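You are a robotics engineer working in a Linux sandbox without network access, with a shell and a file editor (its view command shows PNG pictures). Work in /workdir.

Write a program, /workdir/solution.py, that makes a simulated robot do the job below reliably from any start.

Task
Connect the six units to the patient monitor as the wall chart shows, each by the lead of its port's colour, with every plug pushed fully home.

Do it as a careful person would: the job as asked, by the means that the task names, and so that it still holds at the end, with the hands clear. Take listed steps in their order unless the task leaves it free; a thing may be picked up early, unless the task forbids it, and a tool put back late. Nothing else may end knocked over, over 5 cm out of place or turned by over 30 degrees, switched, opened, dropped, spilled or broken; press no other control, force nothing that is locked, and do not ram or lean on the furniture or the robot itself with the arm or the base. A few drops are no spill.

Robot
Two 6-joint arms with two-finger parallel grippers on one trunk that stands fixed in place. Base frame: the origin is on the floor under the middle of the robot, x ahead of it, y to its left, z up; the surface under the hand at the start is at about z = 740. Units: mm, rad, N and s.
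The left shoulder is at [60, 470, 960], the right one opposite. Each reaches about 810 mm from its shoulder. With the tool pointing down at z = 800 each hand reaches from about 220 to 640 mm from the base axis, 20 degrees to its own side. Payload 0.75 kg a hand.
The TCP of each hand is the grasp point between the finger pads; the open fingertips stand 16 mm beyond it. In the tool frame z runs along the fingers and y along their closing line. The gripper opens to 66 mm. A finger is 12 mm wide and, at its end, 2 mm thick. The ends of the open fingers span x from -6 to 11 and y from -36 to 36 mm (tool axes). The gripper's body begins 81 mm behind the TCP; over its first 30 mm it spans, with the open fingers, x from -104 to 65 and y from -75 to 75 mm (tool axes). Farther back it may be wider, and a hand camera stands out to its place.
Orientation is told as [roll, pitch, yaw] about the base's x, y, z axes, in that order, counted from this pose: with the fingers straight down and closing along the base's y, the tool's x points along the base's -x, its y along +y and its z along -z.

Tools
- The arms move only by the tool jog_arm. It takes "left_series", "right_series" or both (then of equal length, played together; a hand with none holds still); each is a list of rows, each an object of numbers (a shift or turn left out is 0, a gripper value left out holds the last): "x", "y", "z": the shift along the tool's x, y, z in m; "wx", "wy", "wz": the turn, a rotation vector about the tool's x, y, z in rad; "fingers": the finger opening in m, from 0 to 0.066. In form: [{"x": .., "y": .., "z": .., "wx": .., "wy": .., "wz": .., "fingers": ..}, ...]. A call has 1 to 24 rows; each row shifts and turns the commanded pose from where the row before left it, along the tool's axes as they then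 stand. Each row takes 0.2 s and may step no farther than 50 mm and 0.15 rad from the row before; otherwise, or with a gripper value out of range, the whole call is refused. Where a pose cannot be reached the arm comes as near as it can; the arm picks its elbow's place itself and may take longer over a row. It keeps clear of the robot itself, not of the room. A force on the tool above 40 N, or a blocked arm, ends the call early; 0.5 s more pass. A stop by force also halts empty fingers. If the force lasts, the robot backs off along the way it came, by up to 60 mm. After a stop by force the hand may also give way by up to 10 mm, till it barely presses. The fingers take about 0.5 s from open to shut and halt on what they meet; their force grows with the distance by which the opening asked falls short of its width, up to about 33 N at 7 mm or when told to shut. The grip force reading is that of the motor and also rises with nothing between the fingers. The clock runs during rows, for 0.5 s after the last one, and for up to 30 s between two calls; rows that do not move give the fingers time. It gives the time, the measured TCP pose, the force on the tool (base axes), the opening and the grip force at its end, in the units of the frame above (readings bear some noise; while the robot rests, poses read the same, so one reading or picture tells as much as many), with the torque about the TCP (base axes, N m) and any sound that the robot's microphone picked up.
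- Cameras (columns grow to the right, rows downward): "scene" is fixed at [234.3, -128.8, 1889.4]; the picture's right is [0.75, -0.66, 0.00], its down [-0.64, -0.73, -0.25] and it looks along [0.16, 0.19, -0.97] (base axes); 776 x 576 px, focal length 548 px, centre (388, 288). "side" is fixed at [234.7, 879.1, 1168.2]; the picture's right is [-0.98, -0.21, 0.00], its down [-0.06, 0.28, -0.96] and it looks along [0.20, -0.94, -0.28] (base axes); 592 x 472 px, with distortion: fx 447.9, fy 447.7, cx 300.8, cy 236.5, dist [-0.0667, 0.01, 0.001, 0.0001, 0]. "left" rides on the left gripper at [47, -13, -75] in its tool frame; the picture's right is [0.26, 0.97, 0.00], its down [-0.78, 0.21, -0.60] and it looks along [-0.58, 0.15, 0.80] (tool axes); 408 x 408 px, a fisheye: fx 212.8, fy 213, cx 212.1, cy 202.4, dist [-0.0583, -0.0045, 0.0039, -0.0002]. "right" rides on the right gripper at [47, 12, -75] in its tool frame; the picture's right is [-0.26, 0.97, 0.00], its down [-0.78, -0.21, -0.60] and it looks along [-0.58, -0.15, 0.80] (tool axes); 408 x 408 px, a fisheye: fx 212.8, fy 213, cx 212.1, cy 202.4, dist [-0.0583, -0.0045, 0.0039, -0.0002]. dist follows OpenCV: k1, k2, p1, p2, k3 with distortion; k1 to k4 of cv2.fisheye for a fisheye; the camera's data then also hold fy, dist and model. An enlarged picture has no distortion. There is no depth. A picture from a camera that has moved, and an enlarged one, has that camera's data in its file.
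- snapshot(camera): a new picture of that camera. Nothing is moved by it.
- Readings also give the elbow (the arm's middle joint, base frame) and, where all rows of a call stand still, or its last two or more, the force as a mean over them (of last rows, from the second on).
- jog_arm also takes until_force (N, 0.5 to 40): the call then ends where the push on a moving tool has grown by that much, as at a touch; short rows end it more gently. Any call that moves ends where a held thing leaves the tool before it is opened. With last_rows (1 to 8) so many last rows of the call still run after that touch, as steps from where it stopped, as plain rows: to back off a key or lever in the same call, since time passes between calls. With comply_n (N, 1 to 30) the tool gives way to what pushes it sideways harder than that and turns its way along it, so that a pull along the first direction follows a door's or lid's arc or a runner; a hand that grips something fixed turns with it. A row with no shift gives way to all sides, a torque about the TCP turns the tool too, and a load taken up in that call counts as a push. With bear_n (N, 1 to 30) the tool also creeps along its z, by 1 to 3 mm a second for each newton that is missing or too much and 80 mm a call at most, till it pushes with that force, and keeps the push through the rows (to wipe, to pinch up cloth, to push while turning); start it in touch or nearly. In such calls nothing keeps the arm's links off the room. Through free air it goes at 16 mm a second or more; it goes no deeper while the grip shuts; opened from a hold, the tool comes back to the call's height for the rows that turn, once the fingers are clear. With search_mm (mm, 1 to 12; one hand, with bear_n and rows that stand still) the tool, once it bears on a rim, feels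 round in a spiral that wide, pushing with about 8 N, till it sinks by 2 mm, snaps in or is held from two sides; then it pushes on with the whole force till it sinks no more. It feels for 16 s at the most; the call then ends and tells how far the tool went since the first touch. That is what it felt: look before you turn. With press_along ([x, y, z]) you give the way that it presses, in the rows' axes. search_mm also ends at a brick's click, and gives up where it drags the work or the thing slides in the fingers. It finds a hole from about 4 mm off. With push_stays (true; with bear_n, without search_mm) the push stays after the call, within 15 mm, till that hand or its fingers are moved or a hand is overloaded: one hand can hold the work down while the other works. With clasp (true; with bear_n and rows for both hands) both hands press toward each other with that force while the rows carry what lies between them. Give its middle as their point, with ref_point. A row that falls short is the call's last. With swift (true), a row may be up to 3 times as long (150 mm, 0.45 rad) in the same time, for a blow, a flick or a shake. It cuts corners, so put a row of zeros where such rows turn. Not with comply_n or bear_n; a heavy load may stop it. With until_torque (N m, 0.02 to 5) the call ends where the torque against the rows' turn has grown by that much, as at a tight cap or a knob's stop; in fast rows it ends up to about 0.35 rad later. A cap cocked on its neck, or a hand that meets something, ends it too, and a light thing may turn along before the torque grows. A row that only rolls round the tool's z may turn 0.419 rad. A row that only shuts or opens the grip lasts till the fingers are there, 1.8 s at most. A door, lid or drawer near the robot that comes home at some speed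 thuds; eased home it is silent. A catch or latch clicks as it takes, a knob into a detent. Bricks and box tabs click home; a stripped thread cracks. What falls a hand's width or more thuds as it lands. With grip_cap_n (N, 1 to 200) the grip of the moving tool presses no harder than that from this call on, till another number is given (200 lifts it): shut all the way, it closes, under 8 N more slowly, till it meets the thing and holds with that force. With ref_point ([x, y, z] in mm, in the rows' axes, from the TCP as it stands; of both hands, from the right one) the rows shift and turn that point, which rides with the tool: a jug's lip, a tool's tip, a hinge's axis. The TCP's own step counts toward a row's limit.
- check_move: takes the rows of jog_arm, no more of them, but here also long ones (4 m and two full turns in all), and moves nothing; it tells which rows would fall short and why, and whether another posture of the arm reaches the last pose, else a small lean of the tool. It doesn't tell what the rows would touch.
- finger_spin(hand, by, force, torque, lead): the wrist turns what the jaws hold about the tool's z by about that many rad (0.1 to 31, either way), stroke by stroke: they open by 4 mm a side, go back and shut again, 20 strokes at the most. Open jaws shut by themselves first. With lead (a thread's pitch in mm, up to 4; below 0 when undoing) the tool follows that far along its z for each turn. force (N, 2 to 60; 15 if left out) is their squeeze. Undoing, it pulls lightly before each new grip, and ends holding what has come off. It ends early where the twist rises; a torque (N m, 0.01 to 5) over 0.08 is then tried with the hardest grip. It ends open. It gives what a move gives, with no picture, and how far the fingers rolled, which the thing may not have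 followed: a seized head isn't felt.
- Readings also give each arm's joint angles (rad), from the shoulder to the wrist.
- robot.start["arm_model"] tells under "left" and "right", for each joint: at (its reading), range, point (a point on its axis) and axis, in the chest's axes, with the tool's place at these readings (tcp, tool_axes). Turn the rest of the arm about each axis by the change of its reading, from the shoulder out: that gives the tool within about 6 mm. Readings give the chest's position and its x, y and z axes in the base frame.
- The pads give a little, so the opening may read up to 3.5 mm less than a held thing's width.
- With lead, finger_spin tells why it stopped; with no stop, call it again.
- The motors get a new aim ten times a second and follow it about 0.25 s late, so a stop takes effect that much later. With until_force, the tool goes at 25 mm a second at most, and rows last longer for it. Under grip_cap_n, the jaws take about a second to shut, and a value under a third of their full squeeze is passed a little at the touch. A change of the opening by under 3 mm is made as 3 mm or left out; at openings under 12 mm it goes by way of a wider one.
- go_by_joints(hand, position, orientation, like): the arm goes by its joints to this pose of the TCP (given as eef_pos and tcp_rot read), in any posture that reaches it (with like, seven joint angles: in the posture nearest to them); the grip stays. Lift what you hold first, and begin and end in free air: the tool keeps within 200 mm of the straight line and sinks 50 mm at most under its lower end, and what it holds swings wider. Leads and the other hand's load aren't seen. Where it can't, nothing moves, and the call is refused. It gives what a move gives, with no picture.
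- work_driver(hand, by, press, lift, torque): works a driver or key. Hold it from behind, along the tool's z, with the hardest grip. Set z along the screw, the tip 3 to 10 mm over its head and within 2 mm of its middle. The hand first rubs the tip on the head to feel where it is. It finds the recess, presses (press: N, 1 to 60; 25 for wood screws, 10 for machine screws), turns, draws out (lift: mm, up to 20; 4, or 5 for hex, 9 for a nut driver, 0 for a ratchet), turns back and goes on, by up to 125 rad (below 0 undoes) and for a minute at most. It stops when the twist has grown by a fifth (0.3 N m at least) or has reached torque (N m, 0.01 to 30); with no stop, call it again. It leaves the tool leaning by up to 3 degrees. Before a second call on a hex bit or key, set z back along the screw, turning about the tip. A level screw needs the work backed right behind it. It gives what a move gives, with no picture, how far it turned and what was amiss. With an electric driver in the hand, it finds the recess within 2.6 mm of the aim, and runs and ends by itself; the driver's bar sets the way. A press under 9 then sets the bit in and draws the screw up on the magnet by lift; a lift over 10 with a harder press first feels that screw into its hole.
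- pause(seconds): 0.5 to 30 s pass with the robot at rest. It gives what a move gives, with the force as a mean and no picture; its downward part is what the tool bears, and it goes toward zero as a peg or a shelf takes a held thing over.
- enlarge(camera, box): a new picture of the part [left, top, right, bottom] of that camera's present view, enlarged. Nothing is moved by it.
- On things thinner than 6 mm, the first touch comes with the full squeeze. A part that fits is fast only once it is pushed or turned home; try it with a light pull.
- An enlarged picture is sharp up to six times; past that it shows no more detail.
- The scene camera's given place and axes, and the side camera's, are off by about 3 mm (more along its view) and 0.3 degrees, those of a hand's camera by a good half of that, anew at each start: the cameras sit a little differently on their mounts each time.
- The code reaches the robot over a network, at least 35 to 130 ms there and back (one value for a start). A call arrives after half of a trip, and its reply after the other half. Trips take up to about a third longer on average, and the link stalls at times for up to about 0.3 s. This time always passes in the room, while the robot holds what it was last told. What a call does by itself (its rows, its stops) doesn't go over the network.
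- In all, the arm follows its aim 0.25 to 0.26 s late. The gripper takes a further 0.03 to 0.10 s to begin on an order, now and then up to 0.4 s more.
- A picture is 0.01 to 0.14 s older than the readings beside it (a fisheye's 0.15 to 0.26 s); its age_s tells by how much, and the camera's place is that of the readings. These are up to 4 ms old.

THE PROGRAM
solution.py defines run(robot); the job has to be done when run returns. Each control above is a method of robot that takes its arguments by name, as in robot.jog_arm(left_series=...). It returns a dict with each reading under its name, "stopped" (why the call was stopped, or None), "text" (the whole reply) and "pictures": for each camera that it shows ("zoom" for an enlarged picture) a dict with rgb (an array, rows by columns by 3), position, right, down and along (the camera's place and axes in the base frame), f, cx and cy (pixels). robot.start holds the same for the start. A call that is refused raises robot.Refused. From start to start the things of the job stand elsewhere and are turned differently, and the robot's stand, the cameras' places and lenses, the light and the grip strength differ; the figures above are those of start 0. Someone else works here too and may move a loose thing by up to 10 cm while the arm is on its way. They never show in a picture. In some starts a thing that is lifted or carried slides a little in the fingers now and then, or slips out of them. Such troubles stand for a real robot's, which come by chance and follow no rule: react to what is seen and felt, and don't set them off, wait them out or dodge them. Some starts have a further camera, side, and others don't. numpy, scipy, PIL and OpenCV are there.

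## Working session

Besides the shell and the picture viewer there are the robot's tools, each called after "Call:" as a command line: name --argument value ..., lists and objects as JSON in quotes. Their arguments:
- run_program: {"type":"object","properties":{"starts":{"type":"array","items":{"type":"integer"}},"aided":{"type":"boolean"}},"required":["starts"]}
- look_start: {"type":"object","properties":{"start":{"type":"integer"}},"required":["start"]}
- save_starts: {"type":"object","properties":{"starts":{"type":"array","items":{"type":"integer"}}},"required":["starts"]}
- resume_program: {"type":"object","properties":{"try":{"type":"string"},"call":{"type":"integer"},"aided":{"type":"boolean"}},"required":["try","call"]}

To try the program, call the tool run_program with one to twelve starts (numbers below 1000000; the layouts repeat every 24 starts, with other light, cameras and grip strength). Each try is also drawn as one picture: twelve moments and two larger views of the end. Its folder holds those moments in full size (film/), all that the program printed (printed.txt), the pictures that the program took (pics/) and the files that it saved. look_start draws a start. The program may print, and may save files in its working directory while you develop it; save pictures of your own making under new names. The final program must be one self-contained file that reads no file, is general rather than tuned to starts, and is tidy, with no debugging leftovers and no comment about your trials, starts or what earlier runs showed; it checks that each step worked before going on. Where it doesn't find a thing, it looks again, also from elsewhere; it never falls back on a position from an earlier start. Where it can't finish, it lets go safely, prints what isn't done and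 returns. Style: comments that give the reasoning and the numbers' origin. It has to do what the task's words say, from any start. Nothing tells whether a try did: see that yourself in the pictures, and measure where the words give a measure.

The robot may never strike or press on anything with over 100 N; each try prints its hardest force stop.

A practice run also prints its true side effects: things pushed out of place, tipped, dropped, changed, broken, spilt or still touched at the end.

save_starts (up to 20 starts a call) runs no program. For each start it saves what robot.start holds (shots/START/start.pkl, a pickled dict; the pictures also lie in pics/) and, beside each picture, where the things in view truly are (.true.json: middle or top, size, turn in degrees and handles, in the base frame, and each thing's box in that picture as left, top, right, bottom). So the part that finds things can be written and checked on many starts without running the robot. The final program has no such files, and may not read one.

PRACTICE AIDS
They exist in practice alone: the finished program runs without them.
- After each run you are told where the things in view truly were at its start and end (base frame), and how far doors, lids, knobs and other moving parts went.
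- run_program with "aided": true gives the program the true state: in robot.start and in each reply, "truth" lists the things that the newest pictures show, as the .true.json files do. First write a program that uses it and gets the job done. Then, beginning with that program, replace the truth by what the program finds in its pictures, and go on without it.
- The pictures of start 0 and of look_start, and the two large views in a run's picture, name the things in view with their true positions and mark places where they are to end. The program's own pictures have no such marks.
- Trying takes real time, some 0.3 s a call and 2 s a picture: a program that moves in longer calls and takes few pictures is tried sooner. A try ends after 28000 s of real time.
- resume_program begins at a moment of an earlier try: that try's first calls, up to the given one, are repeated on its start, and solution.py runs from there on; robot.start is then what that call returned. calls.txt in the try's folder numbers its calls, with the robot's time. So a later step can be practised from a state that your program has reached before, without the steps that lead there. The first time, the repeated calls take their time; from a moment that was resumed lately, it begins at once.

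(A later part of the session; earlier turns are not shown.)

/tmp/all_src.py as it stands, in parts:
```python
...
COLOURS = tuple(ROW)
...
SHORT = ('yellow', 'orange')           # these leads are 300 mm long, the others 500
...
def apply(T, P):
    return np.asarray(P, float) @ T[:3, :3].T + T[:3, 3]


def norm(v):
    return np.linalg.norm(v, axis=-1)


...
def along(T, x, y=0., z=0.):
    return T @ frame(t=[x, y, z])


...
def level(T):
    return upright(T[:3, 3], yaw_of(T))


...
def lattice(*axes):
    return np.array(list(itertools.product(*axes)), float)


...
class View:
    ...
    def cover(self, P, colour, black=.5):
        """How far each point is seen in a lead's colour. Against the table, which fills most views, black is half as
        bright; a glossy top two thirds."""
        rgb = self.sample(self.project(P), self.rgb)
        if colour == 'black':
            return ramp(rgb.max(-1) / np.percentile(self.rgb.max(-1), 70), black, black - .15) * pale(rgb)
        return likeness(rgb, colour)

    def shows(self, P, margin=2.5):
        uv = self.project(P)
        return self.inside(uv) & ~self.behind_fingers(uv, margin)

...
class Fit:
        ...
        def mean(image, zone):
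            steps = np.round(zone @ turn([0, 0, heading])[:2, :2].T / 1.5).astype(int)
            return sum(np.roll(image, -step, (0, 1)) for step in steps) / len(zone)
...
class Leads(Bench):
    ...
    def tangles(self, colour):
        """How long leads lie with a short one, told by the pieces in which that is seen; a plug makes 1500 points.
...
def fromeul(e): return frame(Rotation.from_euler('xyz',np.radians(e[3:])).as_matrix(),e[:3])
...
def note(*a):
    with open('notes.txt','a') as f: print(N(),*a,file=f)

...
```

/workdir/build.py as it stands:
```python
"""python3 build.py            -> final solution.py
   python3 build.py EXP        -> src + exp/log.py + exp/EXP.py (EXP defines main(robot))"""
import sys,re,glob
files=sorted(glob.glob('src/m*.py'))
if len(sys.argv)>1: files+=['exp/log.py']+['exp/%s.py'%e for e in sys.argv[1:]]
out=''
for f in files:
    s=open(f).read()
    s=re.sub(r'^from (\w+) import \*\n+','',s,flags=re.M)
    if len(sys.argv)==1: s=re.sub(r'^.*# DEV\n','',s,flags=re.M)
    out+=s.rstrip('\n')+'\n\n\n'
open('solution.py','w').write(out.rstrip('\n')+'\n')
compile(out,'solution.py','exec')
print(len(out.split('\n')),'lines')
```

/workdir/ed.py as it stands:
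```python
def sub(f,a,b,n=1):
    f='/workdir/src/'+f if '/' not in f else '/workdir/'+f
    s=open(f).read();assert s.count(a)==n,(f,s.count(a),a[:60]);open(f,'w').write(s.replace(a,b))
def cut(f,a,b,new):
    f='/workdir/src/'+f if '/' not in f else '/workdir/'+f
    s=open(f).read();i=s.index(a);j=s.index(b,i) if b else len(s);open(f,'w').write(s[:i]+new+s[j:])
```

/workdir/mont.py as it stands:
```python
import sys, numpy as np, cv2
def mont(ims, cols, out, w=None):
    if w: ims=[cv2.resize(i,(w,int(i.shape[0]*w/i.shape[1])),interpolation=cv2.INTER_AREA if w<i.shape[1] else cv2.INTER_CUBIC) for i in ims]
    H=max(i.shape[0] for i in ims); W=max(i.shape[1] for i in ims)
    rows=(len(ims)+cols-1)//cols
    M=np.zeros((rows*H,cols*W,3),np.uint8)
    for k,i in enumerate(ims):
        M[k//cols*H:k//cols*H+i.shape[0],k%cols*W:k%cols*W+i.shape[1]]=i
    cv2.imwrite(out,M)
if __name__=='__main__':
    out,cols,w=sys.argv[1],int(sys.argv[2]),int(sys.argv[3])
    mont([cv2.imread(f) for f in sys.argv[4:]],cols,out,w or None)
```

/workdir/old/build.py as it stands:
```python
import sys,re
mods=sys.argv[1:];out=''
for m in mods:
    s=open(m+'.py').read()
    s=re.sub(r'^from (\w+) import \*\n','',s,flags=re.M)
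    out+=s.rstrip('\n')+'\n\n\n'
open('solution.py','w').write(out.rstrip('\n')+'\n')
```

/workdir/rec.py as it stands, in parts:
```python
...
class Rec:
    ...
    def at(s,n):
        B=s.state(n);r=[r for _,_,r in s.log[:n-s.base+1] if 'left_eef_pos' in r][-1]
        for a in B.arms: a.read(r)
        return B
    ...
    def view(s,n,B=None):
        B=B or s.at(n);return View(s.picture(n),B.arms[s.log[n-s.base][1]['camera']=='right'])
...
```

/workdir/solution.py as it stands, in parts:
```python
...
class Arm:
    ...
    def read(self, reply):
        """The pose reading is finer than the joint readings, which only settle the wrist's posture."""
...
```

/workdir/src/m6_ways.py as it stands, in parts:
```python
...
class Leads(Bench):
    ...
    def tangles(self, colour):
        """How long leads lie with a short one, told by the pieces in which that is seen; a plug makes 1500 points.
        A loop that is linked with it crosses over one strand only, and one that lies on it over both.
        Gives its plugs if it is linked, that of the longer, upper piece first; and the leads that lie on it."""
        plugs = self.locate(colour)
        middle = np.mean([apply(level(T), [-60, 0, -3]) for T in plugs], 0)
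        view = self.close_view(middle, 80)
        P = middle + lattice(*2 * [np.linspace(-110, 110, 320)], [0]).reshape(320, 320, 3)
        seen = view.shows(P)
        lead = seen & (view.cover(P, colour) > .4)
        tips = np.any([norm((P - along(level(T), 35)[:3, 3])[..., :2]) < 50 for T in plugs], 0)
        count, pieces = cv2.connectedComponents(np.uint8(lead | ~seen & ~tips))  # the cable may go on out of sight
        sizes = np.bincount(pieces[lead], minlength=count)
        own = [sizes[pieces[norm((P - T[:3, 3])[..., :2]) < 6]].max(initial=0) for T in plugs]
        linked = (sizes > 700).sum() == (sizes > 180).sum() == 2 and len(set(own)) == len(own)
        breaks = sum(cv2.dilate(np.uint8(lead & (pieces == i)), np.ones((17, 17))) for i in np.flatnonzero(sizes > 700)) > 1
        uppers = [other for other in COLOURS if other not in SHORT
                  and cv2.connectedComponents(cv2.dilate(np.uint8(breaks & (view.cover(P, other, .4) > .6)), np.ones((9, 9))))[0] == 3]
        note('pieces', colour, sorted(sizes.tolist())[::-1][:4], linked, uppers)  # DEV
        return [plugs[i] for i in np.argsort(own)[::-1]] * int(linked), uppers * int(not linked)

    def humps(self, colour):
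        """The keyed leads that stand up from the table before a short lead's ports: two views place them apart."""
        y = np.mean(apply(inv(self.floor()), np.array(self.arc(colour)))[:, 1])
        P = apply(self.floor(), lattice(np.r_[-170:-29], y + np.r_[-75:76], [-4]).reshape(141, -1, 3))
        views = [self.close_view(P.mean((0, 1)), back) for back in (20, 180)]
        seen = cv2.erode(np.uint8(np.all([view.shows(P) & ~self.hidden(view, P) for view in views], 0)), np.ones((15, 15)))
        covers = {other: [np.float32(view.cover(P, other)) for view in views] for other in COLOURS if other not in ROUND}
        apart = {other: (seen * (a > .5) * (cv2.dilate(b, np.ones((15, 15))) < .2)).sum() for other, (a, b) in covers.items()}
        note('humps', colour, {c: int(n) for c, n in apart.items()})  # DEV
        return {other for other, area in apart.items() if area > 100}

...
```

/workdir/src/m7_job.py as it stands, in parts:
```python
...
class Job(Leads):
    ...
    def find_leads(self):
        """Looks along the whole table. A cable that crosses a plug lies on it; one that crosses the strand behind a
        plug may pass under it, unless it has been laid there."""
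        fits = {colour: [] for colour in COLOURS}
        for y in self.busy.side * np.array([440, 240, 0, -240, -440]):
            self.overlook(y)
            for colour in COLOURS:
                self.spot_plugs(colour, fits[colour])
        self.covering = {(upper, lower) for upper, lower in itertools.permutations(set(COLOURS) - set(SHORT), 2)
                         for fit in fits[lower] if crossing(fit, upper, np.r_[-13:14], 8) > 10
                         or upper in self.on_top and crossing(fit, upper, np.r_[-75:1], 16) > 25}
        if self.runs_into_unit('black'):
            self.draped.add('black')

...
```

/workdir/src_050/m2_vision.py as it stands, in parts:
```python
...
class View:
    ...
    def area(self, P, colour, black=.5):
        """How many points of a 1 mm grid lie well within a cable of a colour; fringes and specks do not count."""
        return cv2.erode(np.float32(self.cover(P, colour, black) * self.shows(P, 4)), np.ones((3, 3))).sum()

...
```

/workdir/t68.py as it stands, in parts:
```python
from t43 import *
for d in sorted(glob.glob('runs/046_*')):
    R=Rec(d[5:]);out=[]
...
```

```bash
cd /workdir && cat t83.py; cat exp/log.py | head -80; sed -n 1,140p src/m2_vision.py
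```

```text
from rec import *
ims=[]
for d in ['050_start33','050_start81','050_start105','050_start129','050_start57','050_start9','049_start157','050_start17']:
    R=Rec(d)
    s=[i for i,(n,k,r) in enumerate(R.log) if n=='snapshot'][:5];B=R.at(s[0]);V=sorted([R.view(i) for i in s],key=lambda v:-v.eye[1])
    P=apply(B.floor(),lattice(np.r_[-20:-270:-1.],np.r_[350:-50:-1.],[2.5-BODY[2]]).reshape(250,-1,3))
    ok=[v.shows(P,4)&~B.off_table(v,P) for v in V[1:3]]
    m=[v.cover(P,'blue') for v in V[1:3]]
    print(d,[apply(inv(B.floor()),v.eye).round() for v in V[1:3]])
    ims.append(np.uint8(255*np.stack([.5*~(ok[0]&ok[1]),m[0],m[1]],-1)))
mont(ims,3,'v/a.png')
import pickle,time,traceback,os,io
np.set_printoptions(precision=2,suppress=True,linewidth=200)
class Log:
    def __init__(s,robot): s.robot=robot;s.log=[('start',{},robot.start)];s.start=robot.start;s.Refused=robot.Refused;s.t=0
    def __getattr__(s,n):
        if n.startswith('__'): raise AttributeError(n)
        def f(**k):
            t=time.time();r=getattr(s.robot,n)(**k);s.t+=time.time()-t;s.log.append((n,k,r));return r
        return f
    def save(s):
        for _,_,r in s.log:
            for p in r.get('pictures',{}).values(): p['rgb']=None
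        pickle.dump(s.log,open('log.pkl','wb'))
ROBOT=None
def run(robot):
    global ROBOT
    ROBOT=robot=Log(robot);t=time.time()
    try: main(robot)
    finally:
        robot.save();print('calls',len(robot.log)-1,'real %.0f s, in calls %.0f s'%(time.time()-t,robot.t))
def eul(T): return np.r_[T[:3,3],np.degrees(Rotation.from_matrix(T[:3,:3]).as_euler('xyz'))]
def fromeul(e): return frame(Rotation.from_euler('xyz',np.radians(e[3:])).as_matrix(),e[:3])
BASE=0
def N(): return len(ROBOT.log)-1+BASE
def note(*a):
    with open('notes.txt','a') as f: print(N(),*a,file=f)

def save(B):
    for a in B.arms: a.robot=None
    class P(pickle.Pickler):
        def persistent_id(s,o): return 'BASE' if isinstance(o,np.ndarray) and o.dtype==np.float32 and o.size>100000 and o is not getattr(getattr(B,'survey',0),'rgb',0) else o.__name__ if isinstance(o,type) and globals().get(o.__name__) is o and o.__module__==Arm.__module__ else None
    P(open('state_%d.pkl'%N(),'wb')).dump(B);note('saved')
    r=[r for _,_,r in ROBOT.log if 'left_eef_pos' in r][-1];pickle.dump((r['time'],np.add(r['left_eef_pos'],r['right_eef_pos'])),open('state_%d.key'%N(),'wb'))
    for a in B.arms: a.robot=ROBOT
def restore(run,n):
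    global BASE
    class U(pickle.Unpickler):
        def persistent_load(s,p): return globals().get(p,Trouble)
    B=U(open('/workdir/runs/%s/state_%d.pkl'%(run,n),'rb')).load();BASE=n
    for a in B.arms: a.robot=ROBOT
    return B
def extra(r): return [l for l in r['text'].split('\n') if l and not l.startswith(('left_','right_','time','chest','left joints allow','right joints allow','stops so far'))]
class Abort(Exception): pass
LIMIT=[18]
def trouble_seen(B,t):
    note('TROUBLE',t);print(N(),t);LIMIT[0]-=1
    if LIMIT[0]<=0:
        B.busy.view();raise Abort
from m1_geom import *

# ---------------------------------------------------------------- pictures
# A finger as two convex pieces in the tool frame, y counted outward from its pad.
FINGER = (np.array([[0, 0, 15], [10, 0, 15.5], [0, 2, 15], [10, 2, 15.5], [-21, 6, -54], [20, 5.5, -37],
                    [23, 20, -38], [-15, 20, -54], [20, 7, -60]]),
          np.array([[x, y, z] for y in (6.5, 34)
                    for x, z in ((20, -37), (28, -43), (32, -54), (28, -81), (-20, -81), (-20, -56))]))
FINGER_PLANES = [ConvexHull(piece).equations for piece in FINGER]
# Hue of each lead in degrees, and how far light and camera may shift it.
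HUE = {'red': (4, 11), 'orange': (24, 10), 'yellow': (48, 12), 'green': (125, 35), 'blue': (219, 22)}
WHITE = np.array([1.03, 1, .95])  # the tint of the monitor's face that these hues go with


def camera_pose(picture):
    axes = np.c_[picture['right'], picture['down'], picture['along']]
    return frame(Rotation.from_matrix(axes).as_matrix(), picture['position'])


class View:
    """A hand camera's picture, placed by the arm's joints and calibration rather than by the given pose."""

    def __init__(self, picture, arm):
        self.arm, self.readings, self.opening = arm, arm.readings.copy(), arm.opening
        self.rgb = np.float32(np.minimum(picture['rgb'] * arm.gains, 255 * arm.gains.min()))  # glare stays white
        self.size = np.array(self.rgb.shape[1::-1])
        self.f = np.array([picture['f'], picture.get('fy', picture['f'])])
        self.c = np.array([picture['cx'], picture['cy']])
        self.k = picture['dist'] if picture.get('model') == 'fisheye' else None
        self.place()

    def place(self):
        self.tool = forward(self.arm.hand, self.readings + self.arm.offsets)
        self.pose = self.tool @ self.arm.mount
        self.eye = self.pose[:3, 3]

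    def bend(self, angle):
        return np.polyval([*self.k[::-1], 1], np.minimum(angle, 1.4) ** 2)

    def project(self, P):
        X = (P - self.eye) @ self.pose[:3, :3]
        if self.k is None:
            return X[..., :2] / np.maximum(X[..., 2:], 1e-3) * self.f + self.c
        angle = np.arctan2(norm(X[..., :2]), X[..., 2])
        return unit(X[..., :2]) * (angle * self.bend(angle))[..., None] * self.f + self.c

    def rays(self, uv):
        m = (uv - self.c) / self.f
        z = np.ones_like(m[..., :1])
        if self.k is not None:
            angle = radius = norm(m)[..., None]
            for _ in range(6):
                angle = radius / self.bend(angle)
            m, z = unit(m) * np.sin(angle), np.cos(angle)
        return unit(np.concatenate([m, z], -1)) @ self.pose[:3, :3].T

    def on_level(self, uv, z):
        d = self.rays(uv)
        return self.eye + d * (z - self.eye[2]) / np.minimum(d[..., 2:], -1e-3)

    def inside(self, uv, margin=0):
        """Within the picture and within the lens's circle, which ends 1 rad off the axis."""
        radius = norm((uv - self.c) / self.f)
        return ((uv >= margin) & (uv <= self.size - 1 - margin)).all(-1) & (radius < (1.5 if self.k is None else .93))

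    def behind_fingers(self, uv, margin=2.5):
        d = self.rays(uv) @ self.tool[:3, :3]
        hit = np.zeros(d.shape[:-1], bool)
        for side, planes in itertools.product((-1, 1), FINGER_PLANES):
            eye = self.arm.mount[:3, 3] * [1, side, 1] - [0, self.opening / 2, 0]
            rate = (d * [1, side, 1]) @ planes[:, :3].T
            t = (margin - planes[:, :3] @ eye - planes[:, 3]) / np.where(np.abs(rate) < 1e-9, 1e-9, rate)
            hit |= np.where(rate < 0, t, 0).max(-1) < np.where(rate > 0, t, 1e9).min(-1)
        return hit

    def sample(self, uv, image):
        flat = np.clip(uv, -9, 9999).astype(np.float32).reshape(-1, uv.shape[-2], 2)
        values = np.concatenate([cv2.remap(image, part, None, cv2.INTER_LINEAR, borderMode=cv2.BORDER_REPLICATE)
                                 for part in np.array_split(flat, len(flat) // 30000 + 1)])
        return values.reshape(uv.shape[:-1] + image.shape[2:])

    def balance(self, P, share):
        """Takes a share of the camera's colour cast out of this and all later views; P are mostly white points."""
        whites = self.sample(self.project(P), self.rgb)[self.shows(P)]
        if len(whites) > len(P) / 2:
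            cast = (np.median(whites, 0) + 1) / WHITE
            change = (cast.mean() / cast) ** share
            self.arm.gains, self.rgb = self.arm.gains * change, self.rgb * np.float32(change)

    def cover(self, P, colour, black=.5):
        """How far each point is seen in a lead's colour. Against the table, which fills most views, black is half as
        bright; a glossy top two thirds."""
        rgb = self.sample(self.project(P), self.rgb)
        if colour == 'black':
            return ramp(rgb.max(-1) / np.percentile(self.rgb.max(-1), 70), black, black - .15) * pale(rgb)
        return likeness(rgb, colour)

    def shows(self, P, margin=2.5):
        uv = self.project(P)
        return self.inside(uv) & ~self.behind_fingers(uv, margin)

    def area(self, P, colour, black=.5):
        """How many points of a 1 mm grid lie well within a cable of a colour; fringes and specks do not count."""
        return cv2.erode(np.float32(self.cover(P, colour, black) * self.shows(P, 4)), np.ones((3, 3))).sum()

    def clutter(self, P, own=None):
        """How far any lead covers each point. The own lead, which is about to move, counts less, and a point out of
        sight counts a little."""
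        covered = np.max([self.cover(P, colour) * (.3 if colour == own else 1) for colour in COLOURS], 0)
        return np.where(self.shows(P), covered, .05)


def ramp(x, low, high):
    return np.clip((x - low) / (high - low), 0, 1)


def likeness(rgb, colour):
    hsv = cv2.cvtColor(np.ascontiguousarray(rgb, np.float32).reshape(-1, 1, 3), cv2.COLOR_RGB2HSV).reshape(rgb.shape)
    hue, width = HUE[colour]
    off = np.abs((hsv[..., 0] - hue + 180) % 360 - 180) / width
    saturation = hsv[..., 1] * hsv[..., 2] / (hsv[..., 2] + 12)  # grain makes dark pixels look saturated
    least = .38 if colour in ('orange', 'yellow') else .25       # the table is a pale tint of these two
    return ramp(off, 1.3, .7) * ramp(saturation, least, least + .18)


def pale(rgb):
    return ramp(np.ptp(rgb, axis=-1) / (rgb.max(-1) + 10), .35, .25)


def darker(a, b):
    return ramp(np.log((b.mean(-1) + 8) / (a.mean(-1) + 8)), 0, .45)


def dark_edge(inner, outer):
    return darker(inner, outer) * pale(outer)


def plate_edge(colour):
    if colour == 'black':  # the other plates are dark too, but their channels differ by over 0.3 of the face's white
        return lambda inner, outer: dark_edge(inner, outer) * ramp(np.ptp(inner, axis=-1) / (outer.mean(-1) + 5), .25, .16)
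```

```bash
cd /workdir && cat > t84.py <<'E'
from rec import *
ims=[]
for d in sorted(glob.glob('runs/05[12]_*'))+sorted(glob.glob('runs/047_*'))+sorted(glob.glob('runs/046_*')):
    R=Rec(d[5:])
    for l in R.notes:
        m=re.match(r'(\d+) pieces (\w+) \[(\d+), (\d+)',l)
        if not m or int(m.group(4))<700: continue
        n,colour=int(m.group(1)),m.group(2)
        fl=[l for l in R.notes if re.match(r'\d+ +fit '+colour,l) and n-8<=int(l.split()[0])<=n]
        plugs=[fromeul(np.array(eval(l[l.index('['):]),float)) for l in fl][-2:]
        B=R.at(n);view=R.view(n,B)
        middle = np.mean([apply(level(T), [-60, 0, -3]) for T in plugs], 0)
        P = middle + lattice(*2 * [np.linspace(-110, 110, 320)], [0]).reshape(320, 320, 3)
        seen = view.shows(P)
        lead = seen & (view.cover(P, colour) > .4)
        tips = np.any([norm((P - along(level(T), 35)[:3, 3])[..., :2]) < 50 for T in plugs], 0)
        count, pieces = cv2.connectedComponents(np.uint8(lead | ~seen & ~tips))
        sizes = np.bincount(pieces[lead], minlength=count)
        breaks = sum(cv2.dilate(np.uint8(lead & (pieces == i)), np.ones((17, 17))) for i in np.flatnonzero(sizes > 700)) > 1
        k,lab=cv2.connectedComponents(np.uint8(breaks))
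        cov={c:cv2.erode(np.float32(view.cover(P,c,.4)),np.ones((3,3))) for c in COLOURS if c!=colour}
        print(d[5:],int(d.split('start')[1])%24,colour,sorted(sizes.tolist())[::-1][:4],[(int((lab==i).sum()),{c[:3]:int(a[lab==i].sum()) for c,a in cov.items() if a[lab==i].sum()>=1}) for i in range(1,k)])
E
OMP_NUM_THREADS=1 python3 t84.py
```

```text
051_start0 0 orange [3237, 2050, 204, 0] []
051_start1 1 yellow [2317, 1883, 586, 0] []
051_start10 10 orange [3109, 2550, 1087, 0] []
051_start17 17 orange [1489, 1413, 1285, 970] [(262, {'blu': 61}), (226, {'blu': 79})]
051_start198 6 orange [3089, 2633, 0, 0] [(181, {'blu': 55})]
051_start2 2 yellow [3986, 1825, 0, 0] [(140, {'bla': 27})]
051_start3 3 orange [3163, 2335, 620, 0] []
051_start9 9 orange [3121, 2647, 0, 0] [(168, {'blu': 110})]
052_start11 11 orange [2753, 2239, 594, 0] []
052_start13 13 orange [6183, 1436, 49, 43] []
052_start14 14 yellow [3728, 2135, 0, 0] [(168, {'gre': 36})]
052_start22 22 orange [3075, 2763, 0, 0] [(226, {'red': 75})]
047_start194 2 yellow [4217, 1906, 0, 0] [(117, {'bla': 29})]
047_start198 6 orange [3339, 2784, 0, 0] [(166, {'blu': 62})]
047_start201 9 orange [3230, 3143, 0, 0] [(138, {'blu': 83})]
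047_start206 14 yellow [3694, 2334, 0, 0] [(166, {'gre': 38})]
047_start209 17 orange [3131, 1591, 1526, 9] [(261, {'blu': 57}), (270, {'blu': 88})]
047_start214 22 orange [3434, 1593, 0, 0] [(235, {'red': 79})]
047_start222 6 orange [3173, 2691, 0, 0] [(149, {'blu': 52})]
046_start146 2 yellow [2537, 1926, 0, 0] [(140, {'bla': 21})]
046_start147 3 orange [3119, 2345, 501, 0] []
046_start150 6 orange [3310, 1893, 0, 0] [(166, {'blu': 59})]
046_start153 9 orange [3140, 2984, 0, 0] [(166, {'blu': 117})]
046_start157 13 orange [2866, 2513, 1463, 47] []
046_start158 14 yellow [3703, 2204, 0, 0] [(155, {'gre': 35})]
046_start161 17 orange [1483, 1357, 1028, 981] [(280, {'blu': 53}), (248, {'blu': 96})]
046_start166 22 orange [3291, 2822, 0, 0] [(223, {'red': 74})]
046_start170 2 yellow [2556, 1958, 0, 0] [(140, {'bla': 24})]
046_start190 22 orange [3171, 2714, 0] [(237, {'red': 71})]
```

```bash
cd /workdir && cat > e_.py <<'E'
from ed import *
cut('m6_ways.py',"        linked = (sizes > 700).sum()","    def humps(self",'''        ends = sum(cv2.dilate(np.uint8(lead & (pieces == i)), np.ones((17, 17))) for i in np.flatnonzero(sizes > 700))
        count, breaks = cv2.connectedComponents(np.uint8(seen & (ends > 1)))
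        over = collections.Counter(other for other in LONG for i in range(1, count)
                                   if view.area(P, other, .4, breaks == i) > 10)
        linked = len(over) > 0 and (sizes > 700).sum() == (sizes > 180).sum() == 2 and len(set(own)) == len(own)
        note('pieces', colour, sorted(sizes.tolist())[::-1][:4], linked, dict(over))  # DEV
        if linked:
            return [plugs[i] for i in np.argsort(own)[::-1]], []
        return [], [other for other in over if over[other] == 2]

''')
sub('m2_vision.py','''    def area(self, P, colour, black=.5):''','''    def area(self, P, colour, black=.5, where=True):''')
sub('m2_vision.py','''self.shows(P, 4)), np.ones((3, 3))).sum()''','''self.shows(P, 4)), np.ones((3, 3))).sum(where=where)''')
sub('m7_job.py','itertools.permutations(set(COLOURS) - set(SHORT), 2)','itertools.permutations(LONG, 2)')
E
python3 e_.py; cat ed.py; grep -n "^SHORT\|^ROUND\|^COLOURS" src/*.py; sed -n '/def tangles/,/def humps/p' src/m6_ways.py
```

```text
def sub(f,a,b,n=1):
    f='/workdir/src/'+f if '/' not in f else '/workdir/'+f
    s=open(f).read();assert s.count(a)==n,(f,s.count(a),a[:60]);open(f,'w').write(s.replace(a,b))
def cut(f,a,b,new):
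    f='/workdir/src/'+f if '/' not in f else '/workdir/'+f
    s=open(f).read();i=s.index(a);j=s.index(b,i) if b else len(s);open(f,'w').write(s[:i]+new+s[j:])
src/m1_geom.py:24:COLOURS = tuple(ROW)
src/m1_geom.py:28:SHORT = ('yellow', 'orange')           # these leads are 300 mm long, the others 500
src/m1_geom.py:29:ROUND = ('yellow', 'black', 'orange')  # these tips go in at any roll
    def tangles(self, colour):
        """How long leads lie with a short one, told by the pieces in which that is seen; a plug makes 1500 points.
        A loop that is linked with it crosses over one strand only, and one that lies on it over both.
        Gives its plugs if it is linked, that of the longer, upper piece first; and the leads that lie on it."""
        plugs = self.locate(colour)
        middle = np.mean([apply(level(T), [-60, 0, -3]) for T in plugs], 0)
        view = self.close_view(middle, 80)
        P = middle + lattice(*2 * [np.linspace(-110, 110, 320)], [0]).reshape(320, 320, 3)
        seen = view.shows(P)
        lead = seen & (view.cover(P, colour) > .4)
        tips = np.any([norm((P - along(level(T), 35)[:3, 3])[..., :2]) < 50 for T in plugs], 0)
        count, pieces = cv2.connectedComponents(np.uint8(lead | ~seen & ~tips))  # the cable may go on out of sight
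        sizes = np.bincount(pieces[lead], minlength=count)
        own = [sizes[pieces[norm((P - T[:3, 3])[..., :2]) < 6]].max(initial=0) for T in plugs]
        ends = sum(cv2.dilate(np.uint8(lead & (pieces == i)), np.ones((17, 17))) for i in np.flatnonzero(sizes > 700))
        count, breaks = cv2.connectedComponents(np.uint8(seen & (ends > 1)))
        over = collections.Counter(other for other in LONG for i in range(1, count)
                                   if view.area(P, other, .4, breaks == i) > 10)
        linked = len(over) > 0 and (sizes > 700).sum() == (sizes > 180).sum() == 2 and len(set(own)) == len(own)
        note('pieces', colour, sorted(sizes.tolist())[::-1][:4], linked, dict(over))  # DEV
        if linked:
            return [plugs[i] for i in np.argsort(own)[::-1]], []
        return [], [other for other in over if over[other] == 2]

    def humps(self, colour):
```

```bash
cd /workdir && cat > e_.py <<'E'
from ed import *
sub('m1_geom.py',"""SHORT = ('yellow', 'orange')           # these leads are 300 mm long, the others 500
ROUND = ('yellow', 'black', 'orange')  # these tips go in at any roll""","""SHORT = ('yellow', 'orange')              # leads of 300 mm
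LONG = ('red', 'blue', 'green', 'black')  # leads of 500 mm
ROUND = ('yellow', 'black', 'orange')     # these tips go in at any roll""")
E
python3 e_.py; cat > t85.py <<'E'
from rec import *
for d in sorted(glob.glob('runs/05[12]_*'))+sorted(glob.glob('runs/047_*'))+sorted(glob.glob('runs/046_*')):
    R=Rec(d[5:])
    for l in R.notes:
        m=re.match(r'(\d+) pieces (\w+) \[(\d+), (\d+)',l)
        if not m or int(m.group(4))<700: continue
        n,colour=int(m.group(1)),m.group(2)
        fl=[l for l in R.notes if re.match(r'\d+ +fit '+colour,l) and n-8<=int(l.split()[0])<=n and float(l.split()[4])>.7]
        plugs=[fromeul(np.array(eval(l[l.index('['):]),float)) for l in fl][-2:]
        B=R.at(n);view=R.view(n,B)
        B.locate=lambda c:plugs;B.close_view=lambda *a:view
        p,u=B.tangles(colour)
        print(d[5:],int(d.split('start')[1])%24,colour,len(plugs),len(p),u)
E
OMP_NUM_THREADS=1 python3 t85.py
```

```text
051_start0 0 orange 2 0 []
051_start1 1 yellow 2 0 []
051_start10 10 orange 2 0 []
051_start17 17 orange 2 0 ['blue']
051_start198 6 orange 2 2 []
051_start2 2 yellow 2 2 []
051_start3 3 orange 2 0 []
051_start9 9 orange 2 2 []
052_start11 11 orange 2 0 []
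052_start13 13 orange 2 0 []
052_start14 14 yellow 2 2 []
052_start22 22 orange 2 2 []
047_start194 2 yellow 2 2 []
047_start198 6 orange 2 2 []
047_start201 9 orange 2 2 []
047_start206 14 yellow 2 2 []
047_start209 17 orange 2 0 ['blue']
047_start214 22 orange 2 2 []
047_start222 6 orange 2 2 []
046_start146 2 yellow 2 2 []
046_start147 3 orange 2 0 []
046_start150 6 orange 2 2 []
046_start153 9 orange 2 2 []
046_start157 13 orange 2 0 []
046_start158 14 yellow 2 2 []
046_start161 17 orange 2 0 ['blue']
046_start166 22 orange 2 2 []
046_start170 2 yellow 2 2 []
046_start190 22 orange 2 2 []
```

```bash
cd /workdir && python3 build.py common e11 && cp -r src src_053 && python3 -c "import ast;ast.parse(open('solution.py').read())"; df -h /workdir | tail -1; du -sh runs
```

```text
2657 lines
/dev/vda        252G   20G   62G  24% /
18G	runs
```

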